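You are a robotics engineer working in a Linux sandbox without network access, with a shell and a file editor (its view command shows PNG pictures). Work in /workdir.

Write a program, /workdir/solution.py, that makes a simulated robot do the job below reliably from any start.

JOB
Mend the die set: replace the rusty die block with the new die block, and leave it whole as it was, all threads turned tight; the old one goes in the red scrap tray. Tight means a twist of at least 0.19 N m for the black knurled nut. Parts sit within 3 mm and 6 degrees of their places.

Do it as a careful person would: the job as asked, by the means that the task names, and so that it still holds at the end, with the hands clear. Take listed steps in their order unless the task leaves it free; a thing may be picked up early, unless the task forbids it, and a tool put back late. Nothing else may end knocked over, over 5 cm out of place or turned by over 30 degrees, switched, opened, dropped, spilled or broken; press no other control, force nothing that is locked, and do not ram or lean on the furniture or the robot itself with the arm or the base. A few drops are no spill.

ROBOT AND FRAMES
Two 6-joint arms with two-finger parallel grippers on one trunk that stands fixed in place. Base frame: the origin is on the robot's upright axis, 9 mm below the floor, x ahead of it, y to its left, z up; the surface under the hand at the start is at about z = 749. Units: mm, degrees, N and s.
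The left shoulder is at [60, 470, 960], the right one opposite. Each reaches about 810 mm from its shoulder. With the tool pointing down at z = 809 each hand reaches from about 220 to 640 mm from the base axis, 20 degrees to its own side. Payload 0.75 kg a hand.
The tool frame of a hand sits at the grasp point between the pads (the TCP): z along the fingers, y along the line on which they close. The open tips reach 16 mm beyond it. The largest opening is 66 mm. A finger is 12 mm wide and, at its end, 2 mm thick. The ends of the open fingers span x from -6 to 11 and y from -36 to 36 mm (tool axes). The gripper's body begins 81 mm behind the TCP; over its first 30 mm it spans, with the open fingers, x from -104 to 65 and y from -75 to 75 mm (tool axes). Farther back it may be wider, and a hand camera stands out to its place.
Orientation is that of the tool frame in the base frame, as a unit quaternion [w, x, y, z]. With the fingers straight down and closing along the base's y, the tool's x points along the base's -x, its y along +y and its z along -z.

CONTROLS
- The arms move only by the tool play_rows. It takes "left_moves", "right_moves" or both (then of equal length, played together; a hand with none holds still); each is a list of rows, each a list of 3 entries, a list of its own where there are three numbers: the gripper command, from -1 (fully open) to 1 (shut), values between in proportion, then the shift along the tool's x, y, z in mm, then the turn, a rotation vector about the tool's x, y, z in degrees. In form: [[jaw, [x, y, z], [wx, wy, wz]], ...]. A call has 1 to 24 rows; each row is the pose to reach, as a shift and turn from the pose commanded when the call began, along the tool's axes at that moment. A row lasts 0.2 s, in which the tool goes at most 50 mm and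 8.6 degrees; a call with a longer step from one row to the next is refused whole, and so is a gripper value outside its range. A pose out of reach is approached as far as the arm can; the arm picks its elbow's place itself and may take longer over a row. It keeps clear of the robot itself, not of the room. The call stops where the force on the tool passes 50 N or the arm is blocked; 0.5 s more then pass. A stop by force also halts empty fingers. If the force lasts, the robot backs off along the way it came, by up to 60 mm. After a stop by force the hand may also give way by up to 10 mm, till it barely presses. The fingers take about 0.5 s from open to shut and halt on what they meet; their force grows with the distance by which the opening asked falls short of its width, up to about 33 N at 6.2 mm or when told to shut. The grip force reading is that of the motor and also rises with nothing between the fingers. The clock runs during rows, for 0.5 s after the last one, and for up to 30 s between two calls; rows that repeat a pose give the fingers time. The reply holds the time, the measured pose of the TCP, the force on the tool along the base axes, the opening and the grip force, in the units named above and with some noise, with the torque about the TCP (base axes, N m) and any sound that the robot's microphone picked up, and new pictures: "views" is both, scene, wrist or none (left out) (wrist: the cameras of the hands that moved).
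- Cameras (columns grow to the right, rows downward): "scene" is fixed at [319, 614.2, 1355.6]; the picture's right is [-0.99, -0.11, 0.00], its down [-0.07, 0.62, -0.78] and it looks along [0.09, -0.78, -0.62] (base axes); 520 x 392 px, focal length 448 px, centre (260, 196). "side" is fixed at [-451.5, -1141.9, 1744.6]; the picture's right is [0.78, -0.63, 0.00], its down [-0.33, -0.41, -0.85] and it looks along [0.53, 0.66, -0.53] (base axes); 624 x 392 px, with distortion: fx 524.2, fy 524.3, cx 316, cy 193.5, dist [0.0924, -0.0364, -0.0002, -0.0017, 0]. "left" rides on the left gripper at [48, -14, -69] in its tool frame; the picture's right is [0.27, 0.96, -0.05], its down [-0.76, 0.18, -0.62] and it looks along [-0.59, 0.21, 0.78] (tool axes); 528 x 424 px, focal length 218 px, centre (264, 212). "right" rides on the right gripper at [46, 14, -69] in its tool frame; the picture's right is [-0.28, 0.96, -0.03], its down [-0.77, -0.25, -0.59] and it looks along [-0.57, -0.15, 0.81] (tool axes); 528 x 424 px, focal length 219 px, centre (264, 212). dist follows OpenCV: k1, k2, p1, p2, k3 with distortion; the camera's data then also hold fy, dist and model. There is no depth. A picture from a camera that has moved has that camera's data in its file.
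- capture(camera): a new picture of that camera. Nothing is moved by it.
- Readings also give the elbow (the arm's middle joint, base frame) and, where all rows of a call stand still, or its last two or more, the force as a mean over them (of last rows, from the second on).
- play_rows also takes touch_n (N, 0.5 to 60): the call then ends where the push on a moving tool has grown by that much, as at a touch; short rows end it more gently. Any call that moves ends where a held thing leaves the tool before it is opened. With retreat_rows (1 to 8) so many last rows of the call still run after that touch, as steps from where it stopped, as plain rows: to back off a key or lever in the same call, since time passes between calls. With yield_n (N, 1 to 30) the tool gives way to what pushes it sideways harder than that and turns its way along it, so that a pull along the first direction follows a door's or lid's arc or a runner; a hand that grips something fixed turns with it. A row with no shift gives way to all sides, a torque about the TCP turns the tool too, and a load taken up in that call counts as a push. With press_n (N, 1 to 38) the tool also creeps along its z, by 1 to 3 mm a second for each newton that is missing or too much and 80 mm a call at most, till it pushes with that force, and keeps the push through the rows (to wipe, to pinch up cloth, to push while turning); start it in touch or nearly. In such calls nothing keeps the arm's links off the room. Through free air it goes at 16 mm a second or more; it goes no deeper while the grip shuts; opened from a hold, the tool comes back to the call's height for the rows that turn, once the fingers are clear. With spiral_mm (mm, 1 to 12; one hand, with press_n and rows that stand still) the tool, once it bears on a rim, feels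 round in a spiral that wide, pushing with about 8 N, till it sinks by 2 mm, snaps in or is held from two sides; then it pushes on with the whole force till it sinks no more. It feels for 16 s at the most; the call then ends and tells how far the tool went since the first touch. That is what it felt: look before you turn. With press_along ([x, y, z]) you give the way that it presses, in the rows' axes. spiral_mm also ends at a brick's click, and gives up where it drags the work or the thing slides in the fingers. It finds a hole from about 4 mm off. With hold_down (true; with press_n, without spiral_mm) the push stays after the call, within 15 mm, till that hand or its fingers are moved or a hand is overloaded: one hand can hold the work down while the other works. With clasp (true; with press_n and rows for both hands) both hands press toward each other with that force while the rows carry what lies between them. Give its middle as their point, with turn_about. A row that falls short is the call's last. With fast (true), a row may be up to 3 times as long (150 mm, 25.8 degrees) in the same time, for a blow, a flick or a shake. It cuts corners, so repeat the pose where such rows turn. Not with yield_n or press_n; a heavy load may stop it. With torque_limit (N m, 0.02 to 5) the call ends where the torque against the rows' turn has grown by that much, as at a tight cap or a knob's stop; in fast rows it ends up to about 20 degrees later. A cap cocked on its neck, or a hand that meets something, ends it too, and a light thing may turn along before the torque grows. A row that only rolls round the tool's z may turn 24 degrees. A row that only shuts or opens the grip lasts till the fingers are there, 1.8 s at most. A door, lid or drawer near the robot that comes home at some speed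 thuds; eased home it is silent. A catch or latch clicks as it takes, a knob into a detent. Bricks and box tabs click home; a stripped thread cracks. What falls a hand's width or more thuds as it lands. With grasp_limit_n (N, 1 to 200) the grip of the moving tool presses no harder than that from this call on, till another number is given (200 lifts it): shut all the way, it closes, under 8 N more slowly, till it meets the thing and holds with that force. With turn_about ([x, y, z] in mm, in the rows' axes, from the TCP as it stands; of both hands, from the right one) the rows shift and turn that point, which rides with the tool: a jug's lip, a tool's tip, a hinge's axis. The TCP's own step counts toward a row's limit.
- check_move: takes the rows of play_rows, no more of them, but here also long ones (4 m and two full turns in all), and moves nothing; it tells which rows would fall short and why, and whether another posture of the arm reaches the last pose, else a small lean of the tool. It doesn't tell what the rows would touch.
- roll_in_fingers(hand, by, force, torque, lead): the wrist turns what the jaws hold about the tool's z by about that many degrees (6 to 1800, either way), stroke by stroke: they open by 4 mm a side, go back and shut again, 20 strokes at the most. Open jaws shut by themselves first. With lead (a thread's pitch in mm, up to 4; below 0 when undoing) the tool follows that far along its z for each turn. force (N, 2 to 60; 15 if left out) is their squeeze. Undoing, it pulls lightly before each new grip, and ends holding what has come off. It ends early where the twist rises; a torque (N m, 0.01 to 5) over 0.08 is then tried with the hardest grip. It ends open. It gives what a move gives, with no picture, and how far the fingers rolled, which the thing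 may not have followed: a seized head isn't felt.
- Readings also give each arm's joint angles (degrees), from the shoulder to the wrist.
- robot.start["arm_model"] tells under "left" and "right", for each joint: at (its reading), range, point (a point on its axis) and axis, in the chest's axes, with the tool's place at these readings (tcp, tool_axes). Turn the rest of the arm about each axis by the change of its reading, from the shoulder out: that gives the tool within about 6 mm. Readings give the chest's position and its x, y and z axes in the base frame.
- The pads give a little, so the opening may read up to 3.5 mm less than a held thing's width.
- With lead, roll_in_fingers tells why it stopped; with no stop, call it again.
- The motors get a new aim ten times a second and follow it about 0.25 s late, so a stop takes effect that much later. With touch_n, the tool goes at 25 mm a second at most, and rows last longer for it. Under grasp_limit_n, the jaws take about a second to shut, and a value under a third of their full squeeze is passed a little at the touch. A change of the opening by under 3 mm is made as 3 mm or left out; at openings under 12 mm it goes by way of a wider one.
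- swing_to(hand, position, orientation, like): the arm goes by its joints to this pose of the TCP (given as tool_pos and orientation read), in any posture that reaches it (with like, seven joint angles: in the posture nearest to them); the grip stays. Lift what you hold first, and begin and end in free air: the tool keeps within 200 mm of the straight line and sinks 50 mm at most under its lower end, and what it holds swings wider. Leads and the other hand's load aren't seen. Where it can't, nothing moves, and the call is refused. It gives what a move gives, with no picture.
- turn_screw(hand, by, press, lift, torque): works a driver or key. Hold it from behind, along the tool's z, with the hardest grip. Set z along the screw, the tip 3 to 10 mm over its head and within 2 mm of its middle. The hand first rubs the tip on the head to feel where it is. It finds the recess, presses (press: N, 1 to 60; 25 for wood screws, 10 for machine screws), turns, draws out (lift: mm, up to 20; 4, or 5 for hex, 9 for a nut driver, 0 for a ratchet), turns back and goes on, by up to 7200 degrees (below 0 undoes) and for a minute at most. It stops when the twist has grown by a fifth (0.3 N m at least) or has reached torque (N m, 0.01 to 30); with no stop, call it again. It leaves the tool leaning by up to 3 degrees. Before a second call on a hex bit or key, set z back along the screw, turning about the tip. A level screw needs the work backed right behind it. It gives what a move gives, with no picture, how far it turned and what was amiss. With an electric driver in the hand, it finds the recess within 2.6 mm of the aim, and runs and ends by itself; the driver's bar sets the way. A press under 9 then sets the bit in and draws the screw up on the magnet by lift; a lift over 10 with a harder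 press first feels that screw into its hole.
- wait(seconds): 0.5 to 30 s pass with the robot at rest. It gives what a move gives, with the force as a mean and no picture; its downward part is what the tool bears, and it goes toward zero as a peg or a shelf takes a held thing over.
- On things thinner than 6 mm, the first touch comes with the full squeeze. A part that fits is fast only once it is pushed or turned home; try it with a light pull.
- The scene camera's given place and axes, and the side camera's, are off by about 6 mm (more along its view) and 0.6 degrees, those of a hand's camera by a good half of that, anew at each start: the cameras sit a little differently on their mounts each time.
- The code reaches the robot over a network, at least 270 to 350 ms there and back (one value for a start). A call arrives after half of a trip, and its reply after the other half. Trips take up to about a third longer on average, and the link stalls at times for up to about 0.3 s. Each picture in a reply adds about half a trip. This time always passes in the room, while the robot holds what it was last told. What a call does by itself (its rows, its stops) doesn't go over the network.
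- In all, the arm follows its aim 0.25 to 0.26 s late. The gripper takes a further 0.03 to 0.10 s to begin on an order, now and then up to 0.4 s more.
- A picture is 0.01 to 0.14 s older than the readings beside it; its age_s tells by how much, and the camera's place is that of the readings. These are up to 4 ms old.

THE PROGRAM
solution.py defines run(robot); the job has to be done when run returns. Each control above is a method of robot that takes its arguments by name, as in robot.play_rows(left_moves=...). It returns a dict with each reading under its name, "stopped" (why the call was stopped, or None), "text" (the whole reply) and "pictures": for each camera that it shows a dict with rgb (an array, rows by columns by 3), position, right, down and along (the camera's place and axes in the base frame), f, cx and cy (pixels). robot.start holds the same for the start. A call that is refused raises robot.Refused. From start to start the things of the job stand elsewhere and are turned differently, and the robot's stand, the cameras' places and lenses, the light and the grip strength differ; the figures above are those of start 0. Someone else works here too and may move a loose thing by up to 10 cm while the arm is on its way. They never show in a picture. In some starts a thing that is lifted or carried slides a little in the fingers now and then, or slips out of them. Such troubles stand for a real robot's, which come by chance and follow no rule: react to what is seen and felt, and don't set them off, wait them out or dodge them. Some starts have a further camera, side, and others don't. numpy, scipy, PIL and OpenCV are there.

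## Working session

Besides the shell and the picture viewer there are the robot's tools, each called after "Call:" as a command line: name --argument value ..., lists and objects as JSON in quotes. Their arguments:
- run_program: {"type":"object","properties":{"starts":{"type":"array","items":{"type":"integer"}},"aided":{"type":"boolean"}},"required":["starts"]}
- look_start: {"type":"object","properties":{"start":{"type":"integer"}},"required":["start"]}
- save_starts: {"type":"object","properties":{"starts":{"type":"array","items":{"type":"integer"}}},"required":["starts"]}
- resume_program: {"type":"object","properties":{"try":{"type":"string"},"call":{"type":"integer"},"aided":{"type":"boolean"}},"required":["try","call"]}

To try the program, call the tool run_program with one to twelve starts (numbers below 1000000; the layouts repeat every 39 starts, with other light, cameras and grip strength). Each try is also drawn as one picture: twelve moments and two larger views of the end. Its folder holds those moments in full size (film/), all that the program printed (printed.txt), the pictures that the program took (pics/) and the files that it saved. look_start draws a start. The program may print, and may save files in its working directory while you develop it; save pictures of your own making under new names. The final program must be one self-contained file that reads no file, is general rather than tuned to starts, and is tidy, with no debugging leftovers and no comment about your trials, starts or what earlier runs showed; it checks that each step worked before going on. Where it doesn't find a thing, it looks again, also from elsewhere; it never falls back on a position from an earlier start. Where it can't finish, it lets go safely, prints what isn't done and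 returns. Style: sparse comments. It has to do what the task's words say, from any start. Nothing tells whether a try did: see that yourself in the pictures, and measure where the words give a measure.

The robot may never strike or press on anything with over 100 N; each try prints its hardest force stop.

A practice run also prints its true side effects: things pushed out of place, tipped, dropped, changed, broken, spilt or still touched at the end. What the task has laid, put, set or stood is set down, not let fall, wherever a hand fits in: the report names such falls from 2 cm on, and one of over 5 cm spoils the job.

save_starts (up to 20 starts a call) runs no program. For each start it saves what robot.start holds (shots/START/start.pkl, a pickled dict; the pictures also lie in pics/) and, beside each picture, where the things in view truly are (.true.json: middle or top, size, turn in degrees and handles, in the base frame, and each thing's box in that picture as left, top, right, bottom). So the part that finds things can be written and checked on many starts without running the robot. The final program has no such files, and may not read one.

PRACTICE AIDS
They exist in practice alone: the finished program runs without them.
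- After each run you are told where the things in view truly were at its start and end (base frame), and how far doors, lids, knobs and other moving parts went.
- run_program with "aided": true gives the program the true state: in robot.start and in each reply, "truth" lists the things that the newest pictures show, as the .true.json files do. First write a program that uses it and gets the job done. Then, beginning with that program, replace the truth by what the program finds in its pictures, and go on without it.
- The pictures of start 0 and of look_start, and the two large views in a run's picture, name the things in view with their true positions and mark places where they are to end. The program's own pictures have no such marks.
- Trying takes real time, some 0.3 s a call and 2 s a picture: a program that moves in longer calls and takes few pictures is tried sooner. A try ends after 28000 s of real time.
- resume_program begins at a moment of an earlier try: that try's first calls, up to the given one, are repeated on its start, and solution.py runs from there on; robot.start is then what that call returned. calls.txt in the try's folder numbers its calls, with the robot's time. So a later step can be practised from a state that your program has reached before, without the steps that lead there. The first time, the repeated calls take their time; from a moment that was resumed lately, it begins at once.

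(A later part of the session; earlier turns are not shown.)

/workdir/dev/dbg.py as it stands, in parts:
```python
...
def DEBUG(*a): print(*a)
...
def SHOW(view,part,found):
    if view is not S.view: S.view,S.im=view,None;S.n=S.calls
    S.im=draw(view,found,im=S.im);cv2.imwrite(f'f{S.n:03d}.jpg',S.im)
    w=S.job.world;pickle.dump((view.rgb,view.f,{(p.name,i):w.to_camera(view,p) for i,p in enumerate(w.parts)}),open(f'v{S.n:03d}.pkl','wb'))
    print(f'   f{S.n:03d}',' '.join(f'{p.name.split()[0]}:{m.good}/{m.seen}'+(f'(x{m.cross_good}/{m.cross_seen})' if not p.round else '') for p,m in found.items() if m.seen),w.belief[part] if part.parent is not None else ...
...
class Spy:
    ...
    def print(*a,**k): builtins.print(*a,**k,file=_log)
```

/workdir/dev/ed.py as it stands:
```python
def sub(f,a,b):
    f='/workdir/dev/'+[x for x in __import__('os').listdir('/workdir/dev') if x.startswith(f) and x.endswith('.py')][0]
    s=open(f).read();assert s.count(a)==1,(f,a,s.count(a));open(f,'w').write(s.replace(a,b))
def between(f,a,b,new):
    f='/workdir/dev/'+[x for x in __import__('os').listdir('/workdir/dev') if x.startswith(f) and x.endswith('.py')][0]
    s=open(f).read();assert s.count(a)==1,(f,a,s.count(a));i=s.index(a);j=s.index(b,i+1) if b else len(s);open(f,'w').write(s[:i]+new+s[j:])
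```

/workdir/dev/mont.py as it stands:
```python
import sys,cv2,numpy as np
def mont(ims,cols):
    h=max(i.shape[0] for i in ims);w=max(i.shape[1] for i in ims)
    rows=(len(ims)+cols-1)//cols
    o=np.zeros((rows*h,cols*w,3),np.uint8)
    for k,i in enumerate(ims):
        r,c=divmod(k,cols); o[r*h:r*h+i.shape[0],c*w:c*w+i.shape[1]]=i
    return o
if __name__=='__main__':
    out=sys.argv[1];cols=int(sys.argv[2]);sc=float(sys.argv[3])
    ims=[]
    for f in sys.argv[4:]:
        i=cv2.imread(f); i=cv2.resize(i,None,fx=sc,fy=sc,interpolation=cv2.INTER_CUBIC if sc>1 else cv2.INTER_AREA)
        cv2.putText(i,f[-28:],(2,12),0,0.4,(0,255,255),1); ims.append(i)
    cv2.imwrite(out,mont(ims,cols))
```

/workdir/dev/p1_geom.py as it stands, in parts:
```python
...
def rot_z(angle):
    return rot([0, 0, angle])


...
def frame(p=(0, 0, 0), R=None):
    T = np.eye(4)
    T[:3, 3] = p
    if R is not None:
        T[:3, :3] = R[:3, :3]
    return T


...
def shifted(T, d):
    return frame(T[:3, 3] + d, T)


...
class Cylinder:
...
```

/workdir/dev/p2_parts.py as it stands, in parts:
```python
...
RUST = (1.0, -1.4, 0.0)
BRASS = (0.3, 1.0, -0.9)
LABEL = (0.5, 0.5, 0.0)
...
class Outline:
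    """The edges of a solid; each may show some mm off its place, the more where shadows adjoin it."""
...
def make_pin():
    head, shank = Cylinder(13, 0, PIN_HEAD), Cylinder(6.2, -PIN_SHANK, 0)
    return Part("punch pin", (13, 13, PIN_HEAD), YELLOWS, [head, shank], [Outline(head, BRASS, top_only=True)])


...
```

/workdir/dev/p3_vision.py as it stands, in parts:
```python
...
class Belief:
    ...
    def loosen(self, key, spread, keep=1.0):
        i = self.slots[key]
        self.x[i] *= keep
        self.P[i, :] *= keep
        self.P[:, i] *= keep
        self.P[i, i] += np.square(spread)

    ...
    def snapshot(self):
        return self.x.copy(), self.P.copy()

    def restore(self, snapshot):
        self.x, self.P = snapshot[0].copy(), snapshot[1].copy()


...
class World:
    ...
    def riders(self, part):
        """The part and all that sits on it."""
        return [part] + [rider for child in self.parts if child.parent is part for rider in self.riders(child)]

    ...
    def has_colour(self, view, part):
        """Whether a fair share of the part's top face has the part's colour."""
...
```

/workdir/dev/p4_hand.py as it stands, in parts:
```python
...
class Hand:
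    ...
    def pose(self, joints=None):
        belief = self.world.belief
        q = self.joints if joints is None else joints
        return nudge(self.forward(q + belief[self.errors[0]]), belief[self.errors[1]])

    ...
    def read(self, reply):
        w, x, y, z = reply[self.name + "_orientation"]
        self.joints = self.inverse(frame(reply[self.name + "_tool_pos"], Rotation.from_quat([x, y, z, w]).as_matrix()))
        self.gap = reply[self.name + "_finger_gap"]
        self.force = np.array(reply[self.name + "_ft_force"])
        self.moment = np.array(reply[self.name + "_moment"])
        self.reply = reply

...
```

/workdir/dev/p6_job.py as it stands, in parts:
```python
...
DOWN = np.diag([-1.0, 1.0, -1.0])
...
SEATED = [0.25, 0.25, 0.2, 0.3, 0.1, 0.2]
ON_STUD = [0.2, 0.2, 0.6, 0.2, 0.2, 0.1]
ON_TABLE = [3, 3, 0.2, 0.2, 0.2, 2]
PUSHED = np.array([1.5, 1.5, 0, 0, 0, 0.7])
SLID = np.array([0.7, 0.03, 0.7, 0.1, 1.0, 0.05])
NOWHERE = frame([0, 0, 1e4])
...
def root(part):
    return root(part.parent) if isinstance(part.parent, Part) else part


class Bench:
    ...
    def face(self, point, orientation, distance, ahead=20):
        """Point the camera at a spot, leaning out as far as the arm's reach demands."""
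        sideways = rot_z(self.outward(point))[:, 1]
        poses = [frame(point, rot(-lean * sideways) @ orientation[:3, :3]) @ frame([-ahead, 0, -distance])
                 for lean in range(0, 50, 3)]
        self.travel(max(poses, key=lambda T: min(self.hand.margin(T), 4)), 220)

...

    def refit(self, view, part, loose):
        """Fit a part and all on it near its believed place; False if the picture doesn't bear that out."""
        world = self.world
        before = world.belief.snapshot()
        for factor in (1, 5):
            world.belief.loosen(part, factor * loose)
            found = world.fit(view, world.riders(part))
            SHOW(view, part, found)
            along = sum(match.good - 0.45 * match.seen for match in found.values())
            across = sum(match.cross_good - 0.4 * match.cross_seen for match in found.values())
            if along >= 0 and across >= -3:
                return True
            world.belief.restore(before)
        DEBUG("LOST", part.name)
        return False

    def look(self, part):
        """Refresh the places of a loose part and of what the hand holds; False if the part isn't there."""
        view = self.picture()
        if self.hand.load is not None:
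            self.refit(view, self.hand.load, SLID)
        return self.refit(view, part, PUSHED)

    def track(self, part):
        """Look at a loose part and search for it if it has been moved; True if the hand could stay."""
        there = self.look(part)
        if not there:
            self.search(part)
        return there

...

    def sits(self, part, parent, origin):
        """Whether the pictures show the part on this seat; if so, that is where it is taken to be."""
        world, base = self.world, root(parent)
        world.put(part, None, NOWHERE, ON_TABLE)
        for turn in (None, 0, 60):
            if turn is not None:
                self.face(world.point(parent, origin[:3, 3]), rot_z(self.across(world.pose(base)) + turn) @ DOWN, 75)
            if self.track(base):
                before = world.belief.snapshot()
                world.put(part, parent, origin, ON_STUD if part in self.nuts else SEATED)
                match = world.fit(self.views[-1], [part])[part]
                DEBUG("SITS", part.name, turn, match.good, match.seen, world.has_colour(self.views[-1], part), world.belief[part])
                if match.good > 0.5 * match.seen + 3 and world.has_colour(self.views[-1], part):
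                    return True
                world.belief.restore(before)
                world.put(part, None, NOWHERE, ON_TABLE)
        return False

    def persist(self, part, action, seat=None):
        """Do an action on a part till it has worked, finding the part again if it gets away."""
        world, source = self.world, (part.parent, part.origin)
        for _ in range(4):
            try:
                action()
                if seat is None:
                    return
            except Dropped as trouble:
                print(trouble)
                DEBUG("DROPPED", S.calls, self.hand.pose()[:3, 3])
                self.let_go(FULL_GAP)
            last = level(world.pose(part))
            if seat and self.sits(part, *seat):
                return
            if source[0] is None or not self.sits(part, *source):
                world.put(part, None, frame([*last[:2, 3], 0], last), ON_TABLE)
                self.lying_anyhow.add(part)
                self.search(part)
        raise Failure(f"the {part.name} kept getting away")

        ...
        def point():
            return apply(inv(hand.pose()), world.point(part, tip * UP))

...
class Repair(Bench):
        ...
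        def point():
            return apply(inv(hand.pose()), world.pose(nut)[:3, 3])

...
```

```bash
cd /workdir/dev && cat ed.py && python - <<'E'
from ed import *
sub('p2','BRASS = (0.3, 1.0, -0.9)','BRASS = ((0.0, 1.0, -1.2), (0.0, 0.0, -0.7))')
sub('p2','Cylinder(13, 0, PIN_HEAD), Cylinder(6.2, -PIN_SHANK, 0)','Cylinder(12.2, 0.2, PIN_HEAD + 0.5), Cylinder(6.2, -PIN_SHANK, 0)')
sub('p2','[Outline(head, BRASS, top_only=True)]','[Outline(head, BRASS, off=0.2)]')
sub('p6','SLID = np.array([0.7, 0.03, 0.7, 0.1, 1.0, 0.05])','SLID = np.array([0.4, 0.02, 0.5, 0.05, 0.6, 0.03])')
between('p6','    def refit(','    def look(','''    def refit(self, view, part, loose):
        """Fit a part and all on it near its believed place; False if the picture doesn't bear that out."""
        world = self.world
        before = world.belief.snapshot()
        for factor, share in ((1, 0.45), (7, 0.65)):
            world.belief.loosen(part, factor * loose)
            found = world.fit(view, world.riders(part))
            SHOW(view, part, found)
            along = sum(match.good - share * match.seen for match in found.values())
            across = sum(match.cross_good - 0.4 * match.cross_seen for match in found.values())
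            if along >= 0 and across >= -3:
                return True
            world.belief.restore(before)
        DEBUG("LOST", part.name)
        return False

''')
between('p6','    def sits(','    def persist(','''    def sits(self, part, parent, origin):
        """Whether the pictures show the part on this seat; if so, that is where it is taken to be."""
        world, base, spread = self.world, root(parent), ON_STUD if part in self.nuts else SEATED
        for turn in (None, 0, 60):
            seat = frame(world.point(parent, origin[:3, 3]), world.pose(parent))
            if turn is not None:
                self.face(seat[:3, 3], rot_z(self.across(seat) + turn) @ DOWN, 75)
            world.put(part, None, shifted(seat, -world.table * UP), ON_TABLE)
            if self.track(base):
                before = world.belief.snapshot()
                world.put(part, parent, origin, spread)
                match = world.fit(self.views[-1], [part])[part]
                DEBUG("SITS", part.name, turn, match.good, match.seen, world.has_colour(self.views[-1], part), world.belief[part])
                if match.good > 0.5 * match.seen + 3 and world.has_colour(self.views[-1], part):
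                    return True
                world.belief.restore(before)
        world.put(part, None, NOWHERE, ON_TABLE)
        return False

''')
E
grep -n "def refit\|def look\|def sits\|def persist" p6_job.py
```

```text
def sub(f,a,b):
    f='/workdir/dev/'+[x for x in __import__('os').listdir('/workdir/dev') if x.startswith(f) and x.endswith('.py')][0]
    s=open(f).read();assert s.count(a)==1,(f,a,s.count(a));open(f,'w').write(s.replace(a,b))
def between(f,a,b,new):
    f='/workdir/dev/'+[x for x in __import__('os').listdir('/workdir/dev') if x.startswith(f) and x.endswith('.py')][0]
    s=open(f).read();assert s.count(a)==1,(f,a,s.count(a));i=s.index(a);j=s.index(b,i+1) if b else len(s);open(f,'w').write(s[:i]+new+s[j:])
92:    def refit(self, view, part, loose):
108:    def look(self, part):
148:    def sits(self, part, parent, origin):
167:    def persist(self, part, action, seat=None):
```

Call:
run_program --starts '[11,23,32,3,14,77,105,147,160,204]' --aided true

```text
start 11: the program ran to its end; ended at 1218 s after 755 calls; force stops 0; side effects: none; picture: runs/024_start11/film.png
truly, at the start (base frame, mm): die set sole middle [471.0, -155.0, 776.0], turned -167.0 degrees; new die block middle [495.0, -456.0, 767.0], turned 5.0 degrees; punch pin middle [471.0, -155.0, 774.0], turned -167.0 degrees; punch pin middle [370.0, -178.0, 774.0], turned -167.0 degrees; blue retainer middle [471.0, -155.0, 793.0], turned -167.0 degrees; black knurled nut middle [522.0, -143.0, 805.0], turned -167.0 degrees; black knurled nut middle [421.0, -166.0, 805.0], turned -88.0 degrees; rusty die block middle [471.0, -155.0, 766.0], turned -167.0 degrees; red scrap tray top [599.0, 126.0, 753.0], turned -95.0 degrees; red scrap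 tray middle [599.0, 126.0, 766.0], turned -95.0 degrees; spares board middle [512.0, -526.0, 759.0], turned -112.0 degrees; die set leaflet middle [736.0, -199.0, 882.0], turned -100.0 degrees
truly, at the end (base frame, mm): die set sole middle [473.0, -158.0, 776.0], turned -168.0 degrees; new die block middle [474.0, -159.0, 766.0], turned -168.0 degrees; blue retainer middle [473.0, -159.0, 793.0], turned -168.0 degrees; black knurled nut middle [524.0, -148.0, 805.0], turned 6.0 degrees; black knurled nut middle [423.0, -169.0, 805.0], turned 71.0 degrees; rusty die block middle [599.0, 126.0, 760.0], turned 175.0 degrees; red scrap tray top [599.0, 126.0, 753.0], turned -95.0 degrees; spares board middle [512.0, -526.0, 759.0], turned -112.0 degrees

start 23: the program ran to its end; ended at 1309 s after 802 calls; force stops 0; side effects: none; picture: runs/024_start23/film.png
truly, at the start (base frame, mm): die set sole middle [380.0, 5.0, 768.0], turned -85.0 degrees; new die block middle [509.0, -183.0, 760.0], turned -112.0 degrees; blue retainer middle [380.0, 5.0, 786.0], turned -85.0 degrees; black knurled nut middle [375.0, 56.0, 797.0], turned -85.0 degrees; black knurled nut middle [385.0, -46.0, 799.0], turned -126.0 degrees; rusty die block middle [380.0, 5.0, 758.0], turned -85.0 degrees; red scrap tray top [552.0, 372.0, 746.0], turned -96.0 degrees; red scrap tray middle [552.0, 372.0, 758.0], turned -96.0 degrees; spares board middle [468.0, -301.0, 752.0], turned -61.0 degrees; die set leaflet middle [747.0, 4.0, 874.0], turned -90.0 degrees
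truly, at the end (base frame, mm): die set sole middle [379.0, 6.0, 768.0], turned -81.0 degrees; new die block middle [379.0, 6.0, 758.0], turned -81.0 degrees; punch pin middle [394.0, -96.0, 766.0], turned -70.0 degrees; blue retainer middle [379.0, 6.0, 786.0], turned 98.0 degrees; black knurled nut middle [371.0, 57.0, 797.0], turned 103.0 degrees; black knurled nut middle [387.0, -45.0, 797.0], turned 173.0 degrees; rusty die block middle [558.0, 366.0, 753.0], turned -6.0 degrees; red scrap tray top [552.0, 372.0, 746.0], turned -96.0 degrees; spares board middle [468.0, -301.0, 752.0], turned -61.0 degrees; red scrap tray middle [552.0, 372.0, 758.0], turned -96.0 degrees

start 32: the program ran to its end; ended at 1207 s after 740 calls; force stops 0; side effects: none; picture: runs/024_start32/film.png
truly, at the start (base frame, mm): die set sole middle [456.0, -200.0, 770.0], turned -136.0 degrees; new die block middle [330.0, -460.0, 762.0], turned 164.0 degrees; punch pin middle [533.0, -125.0, 768.0], turned -136.0 degrees; punch pin middle [456.0, -200.0, 768.0], turned -136.0 degrees; punch pin middle [380.0, -275.0, 768.0], turned -136.0 degrees; blue retainer middle [456.0, -200.0, 788.0], turned -136.0 degrees; black knurled nut middle [495.0, -163.0, 800.0], turned -136.0 degrees; black knurled nut middle [418.0, -238.0, 800.0], turned -136.0 degrees; rusty die block middle [456.0, -200.0, 759.0], turned -136.0 degrees; red scrap tray top [582.0, 158.0, 746.0], turned -53.0 degrees; spares board middle [369.0, -542.0, 753.0], turned -100.0 degrees; red scrap tray middle [582.0, 158.0, 759.0], turned -53.0 degrees; die set leaflet middle [712.0, -237.0, 875.0], turned -95.0 degrees
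truly, at the end (base frame, mm): die set sole middle [458.0, -202.0, 770.0], turned -134.0 degrees; new die block middle [457.0, -202.0, 759.0], turned -134.0 degrees; punch pin middle [532.0, -124.0, 768.0], turned -117.0 degrees; punch pin middle [457.0, -202.0, 768.0], turned -67.0 degrees; punch pin middle [383.0, -279.0, 768.0], turned -113.0 degrees; blue retainer middle [457.0, -202.0, 788.0], turned -134.0 degrees; black knurled nut middle [495.0, -163.0, 800.0], turned -37.0 degrees; black knurled nut middle [420.0, -240.0, 800.0], turned -86.0 degrees; rusty die block middle [582.0, 158.0, 754.0], turned 37.0 degrees; red scrap tray top [582.0, 158.0, 746.0], turned -53.0 degrees; spares board middle [369.0, -542.0, 753.0], turned -100.0 degrees

start 3: the program ran to its end; ended at 1103 s after 656 calls; force stops 0; side effects: none; picture: runs/024_start3/film.png
truly, at the start (base frame, mm): die set sole middle [436.0, -3.0, 776.0], turned -26.0 degrees; new die block middle [420.0, -287.0, 768.0], turned 165.0 degrees; punch pin middle [342.0, 43.0, 774.0], turned -26.0 degrees; punch pin middle [436.0, -3.0, 774.0], turned -26.0 degrees; punch pin middle [529.0, -48.0, 774.0], turned -26.0 degrees; blue retainer middle [436.0, -3.0, 793.0], turned -26.0 degrees; black knurled nut middle [389.0, 20.0, 805.0], turned -26.0 degrees; black knurled nut middle [482.0, -25.0, 805.0], turned 121.0 degrees; rusty die block middle [436.0, -3.0, 766.0], turned -26.0 degrees; red scrap tray top [477.0, 233.0, 753.0], turned -99.0 degrees; red scrap tray middle [477.0, 233.0, 766.0], turned -99.0 degrees; spares board middle [480.0, -342.0, 759.0], turned -78.0 degrees; die set leaflet middle [759.0, -39.0, 882.0], turned -88.0 degrees
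truly, at the end (base frame, mm): die set sole middle [438.0, -5.0, 776.0], turned -33.0 degrees; new die block middle [438.0, -5.0, 766.0], turned -33.0 degrees; punch pin middle [351.0, 52.0, 774.0], turned 3.0 degrees; punch pin middle [438.0, -5.0, 774.0], turned 23.0 degrees; punch pin middle [525.0, -61.0, 774.0], turned -21.0 degrees; blue retainer middle [438.0, -4.0, 793.0], turned -33.0 degrees; black knurled nut middle [394.0, 23.0, 805.0], turned -166.0 degrees; black knurled nut middle [481.0, -33.0, 805.0], turned 37.0 degrees; rusty die block middle [478.0, 231.0, 760.0], turned -9.0 degrees; red scrap tray top [477.0, 233.0, 753.0], turned -99.0 degrees; spares board middle [480.0, -342.0, 759.0], turned -78.0 degrees; red scrap tray middle [477.0, 233.0, 766.0], turned -99.0 degrees

start 14: the program ran to its end; ended at 1085 s after 702 calls; force stops 0; side effects: none; picture: runs/024_start14/film.png
truly, at the start (base frame, mm): die set sole middle [395.0, 36.0, 775.0], turned -99.0 degrees; new die block middle [484.0, -288.0, 767.0], turned -37.0 degrees; punch pin middle [411.0, 140.0, 773.0], turned -99.0 degrees; blue retainer middle [395.0, 36.0, 793.0], turned -99.0 degrees; black knurled nut middle [403.0, 88.0, 806.0], turned 56.0 degrees; black knurled nut middle [388.0, -15.0, 804.0], turned -99.0 degrees; rusty die block middle [395.0, 36.0, 765.0], turned -99.0 degrees; red scrap tray top [440.0, 288.0, 752.0], turned -92.0 degrees; spares board middle [419.0, -314.0, 758.0], turned -85.0 degrees; red scrap tray middle [440.0, 288.0, 765.0], turned -92.0 degrees; die set leaflet middle [692.0, -19.0, 881.0], turned -90.0 degrees
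truly, at the end (base frame, mm): die set sole middle [393.0, 38.0, 775.0], turned -98.0 degrees; new die block middle [393.0, 37.0, 765.0], turned -98.0 degrees; punch pin middle [407.0, 140.0, 773.0], turned -142.0 degrees; blue retainer middle [392.0, 37.0, 793.0], turned -98.0 degrees; black knurled nut middle [400.0, 89.0, 804.0], turned -122.0 degrees; black knurled nut middle [386.0, -14.0, 804.0], turned 24.0 degrees; rusty die block middle [441.0, 285.0, 759.0], turned -2.0 degrees; red scrap tray top [440.0, 288.0, 752.0], turned -92.0 degrees; spares board middle [419.0, -314.0, 758.0], turned -85.0 degrees; red scrap tray middle [440.0, 288.0, 765.0], turned -92.0 degrees

start 77: the program ran to its end; ended at 1086 s after 654 calls; force stops 0; side effects: none; picture: runs/024_start77/film.png
truly, at the start (base frame, mm): die set sole middle [403.0, -73.0, 773.0], turned -70.0 degrees; new die block middle [532.0, -400.0, 764.0], turned 167.0 degrees; punch pin middle [403.0, -73.0, 771.0], turned -70.0 degrees; punch pin middle [442.0, -179.0, 771.0], turned -70.0 degrees; blue retainer middle [403.0, -73.0, 792.0], turned -70.0 degrees; black knurled nut middle [383.0, -20.0, 804.0], turned -70.0 degrees; black knurled nut middle [423.0, -126.0, 805.0], turned -69.0 degrees; rusty die block middle [403.0, -73.0, 762.0], turned -70.0 degrees; red scrap tray top [649.0, 252.0, 748.0], turned -85.0 degrees; spares board middle [463.0, -433.0, 754.0], turned -100.0 degrees; red scrap tray middle [649.0, 252.0, 762.0], turned -85.0 degrees
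truly, at the end (base frame, mm): die set sole middle [403.0, -73.0, 773.0], turned -70.0 degrees; new die block middle [403.0, -73.0, 762.0], turned -70.0 degrees; punch pin middle [403.0, -73.0, 771.0], turned -92.0 degrees; punch pin middle [442.0, -179.0, 771.0], turned -67.0 degrees; blue retainer middle [403.0, -73.0, 792.0], turned -70.0 degrees; black knurled nut middle [384.0, -20.0, 804.0], turned -179.0 degrees; black knurled nut middle [422.0, -126.0, 804.0], turned -61.0 degrees; rusty die block middle [647.0, 248.0, 755.0], turned 5.0 degrees; red scrap tray top [649.0, 252.0, 748.0], turned -85.0 degrees; spares board middle [463.0, -433.0, 754.0], turned -100.0 degrees

start 105: the program ran to its end; ended at 1077 s after 660 calls; force stops 0; side effects: none; picture: runs/024_start105/film.png
truly, at the start (base frame, mm): die set sole middle [398.0, -84.0, 773.0], turned -108.0 degrees; new die block middle [575.0, -329.0, 763.0], turned 177.0 degrees; blue retainer middle [398.0, -84.0, 792.0], turned -108.0 degrees; black knurled nut middle [415.0, -31.0, 805.0], turned 150.0 degrees; black knurled nut middle [381.0, -137.0, 806.0], turned 50.0 degrees; rusty die block middle [398.0, -84.0, 762.0], turned -108.0 degrees; red scrap tray top [490.0, 143.0, 749.0], turned -105.0 degrees; red scrap tray middle [490.0, 143.0, 762.0], turned -105.0 degrees; spares board middle [474.0, -436.0, 755.0], turned -83.0 degrees
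truly, at the end (base frame, mm): die set sole middle [401.0, -88.0, 773.0], turned -106.0 degrees; new die block middle [401.0, -89.0, 762.0], turned -107.0 degrees; blue retainer middle [401.0, -88.0, 792.0], turned -107.0 degrees; black knurled nut middle [417.0, -35.0, 804.0], turned -41.0 degrees; black knurled nut middle [385.0, -142.0, 804.0], turned -30.0 degrees; rusty die block middle [493.0, 146.0, 756.0], turned -18.0 degrees; red scrap tray top [492.0, 149.0, 749.0], turned -108.0 degrees; spares board middle [474.0, -436.0, 755.0], turned -83.0 degrees; red scrap tray middle [492.0, 149.0, 762.0], turned -108.0 degrees

start 147: the program ran to its end; ended at 1118 s after 658 calls; force stops 1, the hardest at 59 N; side effects: ds nut1 is still touched; picture: runs/024_start147/film.png
truly, at the start (base frame, mm): die set sole middle [442.0, 10.0, 758.0], turned -32.0 degrees; new die block middle [564.0, -308.0, 751.0], turned 65.0 degrees; blue retainer middle [442.0, 10.0, 775.0], turned -32.0 degrees; black knurled nut middle [399.0, 37.0, 786.0], turned -32.0 degrees; black knurled nut middle [485.0, -17.0, 787.0], turned 179.0 degrees; rusty die block middle [442.0, 10.0, 748.0], turned -32.0 degrees; red scrap tray top [436.0, 199.0, 735.0], turned -83.0 degrees; red scrap tray middle [436.0, 199.0, 748.0], turned -83.0 degrees; spares board middle [537.0, -397.0, 741.0], turned -44.0 degrees
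truly, at the end (base frame, mm): die set sole middle [384.0, -91.0, 758.0], turned -79.0 degrees; new die block middle [384.0, -92.0, 748.0], turned -80.0 degrees; punch pin middle [384.0, -92.0, 756.0], turned -97.0 degrees; punch pin middle [402.0, -192.0, 756.0], turned -88.0 degrees; blue retainer middle [384.0, -91.0, 775.0], turned -79.0 degrees; black knurled nut middle [375.0, -41.0, 786.0], turned 115.0 degrees; black knurled nut middle [393.0, -141.0, 786.0], turned 5.0 degrees; rusty die block middle [337.0, -103.0, 738.0], turned -79.0 degrees; red scrap tray top [436.0, 199.0, 735.0], turned -83.0 degrees; red scrap tray middle [436.0, 199.0, 748.0], turned -83.0 degrees; spares board middle [537.0, -397.0, 741.0], turned -44.0 degrees; die set leaflet middle [757.0, -31.0, 864.0], turned -86.0 degrees
FAILED scrap_old_block 658 Failure('the hand did not get over the rusty die block')

start 160: the program ran to its end; ended at 1469 s after 964 calls; force stops 0; side effects: none; picture: runs/024_start160/film.png
truly, at the start (base frame, mm): die set sole middle [477.0, -70.0, 760.0], turned -34.0 degrees; new die block middle [371.0, -394.0, 750.0], turned 77.0 degrees; blue retainer middle [477.0, -70.0, 777.0], turned -34.0 degrees; black knurled nut middle [434.0, -40.0, 790.0], turned -77.0 degrees; black knurled nut middle [521.0, -99.0, 789.0], turned -34.0 degrees; rusty die block middle [477.0, -70.0, 749.0], turned -34.0 degrees; red scrap tray top [447.0, 167.0, 736.0], turned -96.0 degrees; red scrap tray middle [447.0, 167.0, 749.0], turned -96.0 degrees; spares board middle [476.0, -439.0, 742.0], turned -77.0 degrees
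truly, at the end (base frame, mm): die set sole middle [474.0, -74.0, 760.0], turned -34.0 degrees; new die block middle [474.0, -74.0, 749.0], turned -34.0 degrees; punch pin middle [475.0, -74.0, 757.0], turned -19.0 degrees; blue retainer middle [474.0, -73.0, 777.0], turned 146.0 degrees; black knurled nut middle [430.0, -45.0, 789.0], turned -21.0 degrees; black knurled nut middle [518.0, -103.0, 789.0], turned -40.0 degrees; rusty die block middle [446.0, 165.0, 743.0], turned -7.0 degrees; red scrap tray top [447.0, 167.0, 736.0], turned -96.0 degrees; spares board middle [476.0, -439.0, 742.0], turned -77.0 degrees; red scrap tray middle [447.0, 167.0, 749.0], turned -96.0 degrees

start 204: the program ran to its end; ended at 1070 s after 619 calls; force stops 0; side effects: none; picture: runs/024_start204/film.png
truly, at the start (base frame, mm): die set sole middle [406.0, -24.0, 768.0], turned -63.0 degrees; new die block middle [437.0, -383.0, 758.0], turned 61.0 degrees; punch pin middle [352.0, 80.0, 766.0], turned -63.0 degrees; punch pin middle [406.0, -24.0, 766.0], turned -63.0 degrees; blue retainer middle [406.0, -24.0, 788.0], turned -63.0 degrees; black knurled nut middle [379.0, 28.0, 801.0], turned -63.0 degrees; black knurled nut middle [433.0, -76.0, 801.0], turned -63.0 degrees; rusty die block middle [406.0, -24.0, 757.0], turned -63.0 degrees; red scrap tray top [489.0, 240.0, 742.0], turned -100.0 degrees; red scrap tray middle [489.0, 240.0, 757.0], turned -100.0 degrees
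truly, at the end (base frame, mm): die set sole middle [408.0, -28.0, 768.0], turned -64.0 degrees; new die block middle [408.0, -28.0, 757.0], turned -65.0 degrees; punch pin middle [358.0, 77.0, 766.0], turned -86.0 degrees; punch pin middle [408.0, -28.0, 766.0], turned -84.0 degrees; punch pin middle [458.0, -134.0, 766.0], turned -72.0 degrees; blue retainer middle [408.0, -27.0, 788.0], turned -65.0 degrees; black knurled nut middle [383.0, 25.0, 801.0], turned -152.0 degrees; black knurled nut middle [433.0, -80.0, 801.0], turned -139.0 degrees; rusty die block middle [488.0, 239.0, 750.0], turned -10.0 degrees; red scrap tray top [489.0, 240.0, 742.0], turned -100.0 degrees; spares board middle [504.0, -481.0, 749.0], turned -87.0 degrees; red scrap tray middle [489.0, 240.0, 757.0], turned -100.0 degrees
```

```bash
cd /workdir && cat > dev/summ.py <<'E'
import sys,re,glob
for d in sorted(glob.glob(f'/workdir/runs/{sys.argv[1]}_*'),key=lambda d:int(d.split('start')[1])):
    t=open(d+'/log.txt').read();L=t.split('\n')
    calls=[int(x) for x in re.findall(r'== \w+ done: call (\d+)',t)]
    print(d.split('_')[1],[b-a for a,b in zip([0]+calls,calls)],'lines',t.count('  line '),'on',t.count('  on '),'snug',re.findall(r'snug (\d+)',t))
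    step='survey';n=0;ev=[]
    for l in L:
        m=re.match(r'   f(\d+)',l)
        if m: n=m[1]
        if l.startswith('=='): step=l.split()[1]
        if re.match(r'\s*(STOP|SHORT|WEAK|LOW|RETAKE|LOST|DROPPED|TEXT|MOVED|SLID|BLOCKED)',l): ev.append(f'{n}:'+' '.join(l.split()[:(12 if 'TEXT' in l else 2 if 'LOST' in l or 'WEAK' in l else 1)]))
        if l.startswith('FOUND'):
            v=[float(x) for x in l.split('[')[1].strip('] ').split()]
            if abs(v[2])<5000 and (abs(v[0])>8 or abs(v[1])>8): ev.append(f'{n}:'+l.split('[')[0]+str([round(x) for x in v]))
        if l.startswith('SITS'):
            g,s,c=l.split('[')[0].split()[-3:]
            if int(g)<0.75*int(s) or c!='True': ev.append(f'{n}:'+l.split('[')[0])
        if l.startswith('TRAY') and 'False' in l: ev.append(l)
    if ev: print('     ','; '.join(ev)[:int(sys.argv[2]) if len(sys.argv)>2 else 700])
E
python dev/summ.py 024; tail -42 runs/024_start147/log.txt | grep -v "^  File\|^    \S\|\^\^" | cut -c1-200
```

```text
start3 [57, 127, 55, 47, 95, 28, 197, 31, 19] lines 9 on 2 snug ['1260', '1280']
      060:LOW; 210:TEXT 215 stopped in row 4 (right hand): the held thing left; 210:STOP; 210:DROPPED; 219:SITS rusty die block None 77 108 True ; 510:SITS nut None 49 67 True ; 606:SITS nut None 44 67 True ; 637:LOST rusty; TRAY True False True
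start11 [46, 170, 35, 44, 84, 24, 286, 45, 21] lines 9 on 3 snug ['1640', '920', '1640']
      022:RETAKE; 028:RETAKE; 403:SITS retainer None 86 117 True ; 407:RETAKE; 689:FOUND die set [-1, 8, 0, 0, 0, 1]; 734:LOST rusty; TRAY True False True
start14 [49, 141, 41, 40, 78, 24, 275, 38, 16] lines 8 on 2 snug ['1800', '1680']
      020:RETAKE; 377:RETAKE; 686:LOST rusty; TRAY True False True
start23 [30, 155, 37, 100, 78, 29, 306, 41, 26] lines 14 on 2 snug ['1940', '1920']
      586:SITS nut None 46 67 True ; 735:SITS nut None 49 67 True ; 776:LOST rusty; TRAY True False True; 780:RETAKE
start32 [59, 153, 34, 42, 90, 30, 277, 38, 17] lines 10 on 3 snug ['1740', '1760']
      039:RETAKE; 292:RETAKE; 408:SITS retainer None 82 121 True ; 550:SITS nut None 48 67 True ; 685:SITS nut None 43 67 True ; 723:LOST rusty; TRAY True False True
start77 [38, 117, 35, 42, 106, 26, 234, 38, 18] lines 10 on 3 snug ['1240', '1240']
      018:RETAKE; 236:RETAKE; 244:RETAKE; 367:RETAKE; 488:SITS nut None 46 67 True ; 492:RETAKE; 636:LOST rusty; TRAY True False True
start105 [71, 115, 34, 46, 85, 31, 222, 40, 16] lines 8 on 2 snug ['1340', '1340', '1360', '1380']
      563:LOW; 604:SITS nut None 45 67 True ; 604:FOUND die set [-10, 5, 0, 0, 0, 1]; 644:LOST rusty; TRAY True False True
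start147 [60, 126, 39, 48, 85, 32, 231] lines 8 on 2 snug ['1320', '1300', '1320', '1340']
      578:LOW; 630:STOP; 630:RETAKE; 641:RETAKE
start160 [34, 153, 39, 41, 75, 27, 535, 43, 17] lines 8 on 2 snug ['1760', '1780', '1800', '1820', '1840', '1860', '1880', '1900', '1920', '1940', '1960', '1980', '1780', '1800', '1820', '1840', '1860', '1880', '1900']
      480:LOW; 515:LOW; 531:LOW; 551:LOW; 566:LOW; 585:LOW; 603:LOW; 628:LOW; 643:LOW; 674:SITS nut None 44 67 True ; 801:LOW; 827:LOW; 849:LOW; 871:LOW; 904:SITS nut None 50 67 True ; 904:FOUND die set [-12, -4, 0, 0, 0, 1]; 947:LOST rusty; TRAY True False True
start204 [30, 138, 37, 44, 81, 30, 203, 36, 20] lines 8 on 2 snug ['1220', '1220']
      363:RETAKE; 563:FOUND die set [-8, 3, 0, 0, 0, 2]; 599:LOST rusty; TRAY True False True
  tight [-0.16  0.31  0.2 ] 23.2 [(375, -67, 786, 119, 0), (396, -166, 786, 6, 0)] [(386, -117, 758, -78, 0)]
LOW
   f608 die:85/87(x16/18) new:66/73(x7/14) punch:6/6 punch:5/5 punch:4/5 retainer:84/92(x17/17) nut:41/67 nut:55/67 
  snug 1340.0 [-0.27  0.08  0.35] 22.9 [(375, -66, 786, 119, 0), (396, -166, 786, 6, 0)] [(386, -116, 758, -78, 0)]
  tight [0.05 0.   0.38] 22.9 [(375, -66, 786, 119, 0), (396, -166, 786, 6, 0)] [(386, -116, 758, -78, 0)]
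  tight [-0.15  0.07  0.48] 23.2 [(375, -66, 786, 119, 0), (396, -166, 786, 6, 0)] [(386, -116, 758, -78, 0)]
  tight [-0.17  0.05  0.47] 23.2 [(375, -66, 786, 119, 0), (396, -166, 786, 6, 0)] [(386, -116, 758, -78, 0)]
   f621 die:143/145(x18/18) new:25/40(x1/1) retainer:59/59(x10/10) 
SITS nut None 54 67 True [ 0.04 -0.09  0.01 -0.02  0.01  0.  ]
== screw_nuts_on done: call 621 t 1057 k 0.943
cand scrap tray [440. 195.] -174 ['171/171 x32/32'] 71
cand scrap tray [440. 198.] -174 ['162/164 x56/57'] 49
FOUND scrap tray [   439.57    196.72 -10000.06     -0.        0.01      6.12] [(436, 199, 748, -83, 0)]
   f630 rusty:167/168(x85/85) 
STOP 634 stopped in row 5 (left hand): the force on the tool passed its limit at 59 N (the readings [ 0.3 -0.4  0.7] [ 0.25  0.1  -0.08]
RETAKE [ 0.99 -6.78 24.78  0.94 -4.75  0.13]
   f641 rusty:148/180(x93/93) 
RETAKE [-0.94 -8.01 17.43  2.73 -5.15 -0.22]
   f652 rusty:160/190(x99/99) 
   f654 rusty:155/192(x99/99) 
   f656 rusty:161/192(x99/99) 
   f658 rusty:158/192(x99/99) 
Traceback (most recent call last):
dbg.Failure: the hand did not get over the rusty die block
```

```bash
cd /workdir && python dev/mont.py /tmp/m.png 3 0.6 runs/024_start147/f{630,641,658}.jpg runs/024_start3/f{210,219,637}.jpg; grep -E "^(62[89]|63[0-9]) " runs/024_start147/trace.txt | cut -c1-250; grep "parking" -A4 runs/024_start147/log.txt; grep -E "^(21[0-9]) |!!" runs/024_start3/trace.txt | cut -c1-260; grep -A8 "f210" runs/024_start3/log.txt | cut -c1-200
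```

```text
628 l n10 j-0.5 p [337.4 -98.8 832.8] q [-61.5  48.1  62.8 -11.8  43.1  24.7] q-c [-0.11  0.13 -0.58  0.66  0.84 -0.21] sag [0.   0.45 0.   0.   0.1  0.  ] g 50.2 0.0 F [-6.1, 12.6, 3.0] M [0.33, 0.15, -0.09] follow<move<go<travel
629 l n3 j-0.5 p [340.8 -95.6 788.5] q [-60.9  51.8  64.7 -14.   37.2  27.9] q-c [ 0.06 -0.72 -0.73  0.38  0.56  0.16] sag [0.   0.45 0.   0.   0.1  0.  ] g 50.2 0.0 F [2.0, -4.7, 5.1] M [0.36, 0.09, -0.07] follow<move<go<travel
631 l n6 j-0.5 p [ 338.8 -110.1  775. ] q [-61.8  54.4  63.3 -15.3  33.1  29.8] q-c [-0.47 -2.41 -0.96  0.44  0.46  0.73] sag [0.   0.45 0.   0.   0.1  0.  ] g 49.6 0.0 F [-8.6, 9.6, 17.9] M [0.83, -0.51, -0.02] follow<move<settle<take
632 l n5 j-0.5 p [ 338.4 -109.9  774. ] q [-61.9  54.1  64.5 -15.4  31.5  31.3] q-c [-0.84 -2.74 -0.78  0.36 -1.22  2.54] sag [0.   0.45 0.   0.   0.1  0.  ] g 49.9 0.2 F [12.1, -31.3, 25.5] M [1.43, -0.86, -0.48] follow<move<settle<take
633 l n5 j-0.5 p [ 337.7 -108.7  773.5] q [-61.8  54.1  64.5 -15.5  32.1  31.6] q-c [-0.84 -2.75 -0.85  0.29 -1.15  2.92] sag [0.   0.45 0.   0.   0.1  0.  ] g 50.8 2.1 F [3.1, -17.8, 34.9] M [1.31, -1.78, -0.87] follow<move<settle<take
634 l n5 j-0.5 p [ 336.8 -109.6  773.3] q [-61.9  54.1  64.5 -15.9  31.8  32. ] q-c [-0.91 -2.71 -0.81 -0.14 -1.48  3.29] sag [0.   0.45 0.   0.   0.1  0.  ] g 50.2 0.1 F [0.3, -0.4, 0.7] M [0.25, 0.1, -0.08] follow<move<settle<take
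635 l n2 j-0.5 p [ 338.1 -104.8  772. ] q [-62.3  54.   64.5 -11.4  32.9  27.4] q-c [-0.36  0.28 -0.05 -0.76 -0.67  2.48] sag [0.   0.45 0.   0.   0.1  0.  ] g 49.9 0.0 F [-1.4, -5.7, -0.4] M [-0.03, -0.35, -0.32] follow<aim<settle<take
636 l n2 j-0.5 p [ 339.  -102.6  772.2] q [-62.4  53.9  64.3  -9.1  33.7  23.7] q-c [-0.18  0.35 -0.16 -0.35  0.16  0.06] sag [0.   0.45 0.   0.   0.1  0.  ] g 49.9 0.0 F [-2.6, -3.5, -0.1] M [-0.04, -0.28, -0.32] follow<aim<settle<take
637 l n2 j-0.5 p [ 339.6 -102.9  772.4] q [-62.6  53.8  64.4  -7.8  33.3  21.5] q-c [-0.21  0.4   0.1  -0.03  0.27 -1.27] sag [0.   0.45 0.   0.   0.1  0.  ] g 49.6 0.1 F [-0.8, -6.3, -0.5] M [0.37, 0.16, -0.15] follow<aim<settle<take
638 l n2 j-0.5 p [ 340.  -102.   771.9] q [-62.8  53.9  64.2  -6.2  33.7  21.2] q-c [-0.19  0.51 -0.19  0.4   0.5  -1.15] sag [0.   0.45 0.   0.   0.1  0.  ] g 49.6 0.2 F [-2.5, -1.2, -0.4] M [-0.27, -0.1, 0.07] follow<aim<settle<take
639 l n2 j-0.5 p [ 340.  -101.8  771.8] q [-62.9  53.8  64.3  -5.8  33.6  21.1] q-c [-0.06  0.42  0.07 -0.34  0.57 -0.38] sag [0.   0.45 0.   0.   0.1  0.  ] g 49.6 0.0 F [-2.6, -1.5, -0.2] M [0.03, 0.11, 0.09] follow<aim<settle<take
parking [array([ 339.04, -106.31,  100.51]), array([ 475.84, -100.64,  -76.62]), array([ 547.99, -168.72, -132.19]), array([ 411.02, -292.58,  150.35])] -235.92354203129315
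== survey done: call 60 t 123 k 0.944
   f063 die:143/145(x24/24) retainer:99/101(x18/18) nut:56/67 nut:44/54 
take nut [ 0.34  0.22  1.49 -0.01  0.03  0.26] 22.9
  rise -0.1 -7.2 22.9
211 r n6 j-0.4 p [399.7 -88.9 778.9] q [ 44.9  41.2  83.6  11.3  49.6 -52.2] q-c [ 0.28 -0.56 -0.6  -0.07  0.48  0.26] sag [0.   0.45 0.   0.   0.1  0.  ] g 44.2 0.1 F [-2.9, -1.5, 4.4] M [-0.06, -0.02, 0.02] follow<move<settle<take
212 r n2 j-0.4 p [399.1 -91.2 778.9] q [ 44.8  41.2  83.5  11.1  50.4 -52.1] q-c [-0.1   0.47 -0.12  0.51  0.55 -0.74] sag [0.   0.45 0.   0.   0.1  0.  ] g 44.2 0.0 F [-7.3, -6.9, -1.4] M [0.28, -0.2, -0.07] follow<aim<settle<take
213 r n2 j-0.4 p [400.6 -90.5 778.8] q [ 44.8  41.2  83.6  11.   49.9 -51.7] q-c [-0.01  0.45  0.05  0.19  0.19 -0.14] sag [0.   0.45 0.   0.   0.1  0.  ] g 44.2 0.0 F [-4.3, -4.4, -0.4] M [-0.22, 0.26, 0.1] follow<aim<settle<take
214 r n3 j1.0 p [400.5 -90.4 779. ] q [ 44.8  41.2  83.6  11.   49.9 -51.7] q-c [ 0.    0.43  0.05  0.18  0.23 -0.14] sag [0.   0.45 0.   0.   0.1  0.  ] g 21.1 32.4 F [-8.4, -7.5, -0.1] M [0.17, -0.33, -0.05] grip<take<take_off<<lambda>
215 r n4 j1.0 p [406.6 -83.6 814.5] q [ 44.8  37.9  82.   10.8  52.7 -51.1] q-c [-0.03  1.83 -0.21  0.35 -0.   -0.24] sag [0.   1.57 0.53 0.   0.1  0.  ] g 0.0 25.3 F [2.6, 1.5, 1.4] M [-0.17, 0.2, 0.08] follow<move<lift<take_off
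   !! stopped in row 4 (right hand): the held thing left the tool; the commanded pose is now the measured one | []
216 r n1 j1.0 p [406.6 -83.6 814.5] q [ 44.8  37.9  82.   10.8  52.7 -51.1] q-c [ 0.    0.45 -0.    0.    0.1   0.  ] sag [0.   0.45 0.   0.   0.1  0.  ] g 0.0 24.8 F [3.3, 2.3, 0.1] M [-0.17, 0.22, 0.06] follow<relax<let_go<persist
217 r n3 j-1.0 p [406.6 -83.6 814.5] q [ 44.8  37.9  82.   10.8  52.7 -51.1] q-c [ 0.    0.45 -0.    0.    0.1   0.  ] sag [0.   0.45 0.   0.   0.1  0.  ] g 65.7 0.0 F [1.0, 1.6, 0.4] M [-0.14, 0.16, 0.0] grip<let_go<persist<take_apart
218 r n4 j-1.0 p [406.5 -84.  856.1] q [ 44.8  34.4  79.5   9.9  59.2 -49.7] q-c [ 0.02  2.14  0.04 -0.15  0.27  0.02] sag [0.   0.45 0.   0.   0.1  0.  ] g 65.7 0.0 F [-0.4, -1.5, -7.3] M [0.28, -0.21, -0.07] follow<move<let_go<persist
   f210 die:133/133(x18/18) rusty:101/112(x27/27) punch:38/40 punch:40/40 
take rusty die block [-0.15  0.22  0.1  -0.34  0.08 -0.16] 21.1
  TEXT 215 stopped in row 4 (right hand): the held thing left the tool; the commanded pose is now the measured one
STOP 215 stopped in row 4 (right hand): the held thing left the tool; the commanded pose is now the [2.6 1.5 1.4] [-0.17  0.2   0.08]
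the rusty die block slipped out of the fingers
DROPPED 215 [409.02 -84.02 814.69]
   f219 die:159/159(x25/25) 
SITS rusty die block None 77 108 True [ 0.01  0.19  0.04 -0.17 -0.02  0.21]
   f221 die:134/134(x20/20) rusty:105/116(x28/28) punch:35/40 punch:40/40 
```

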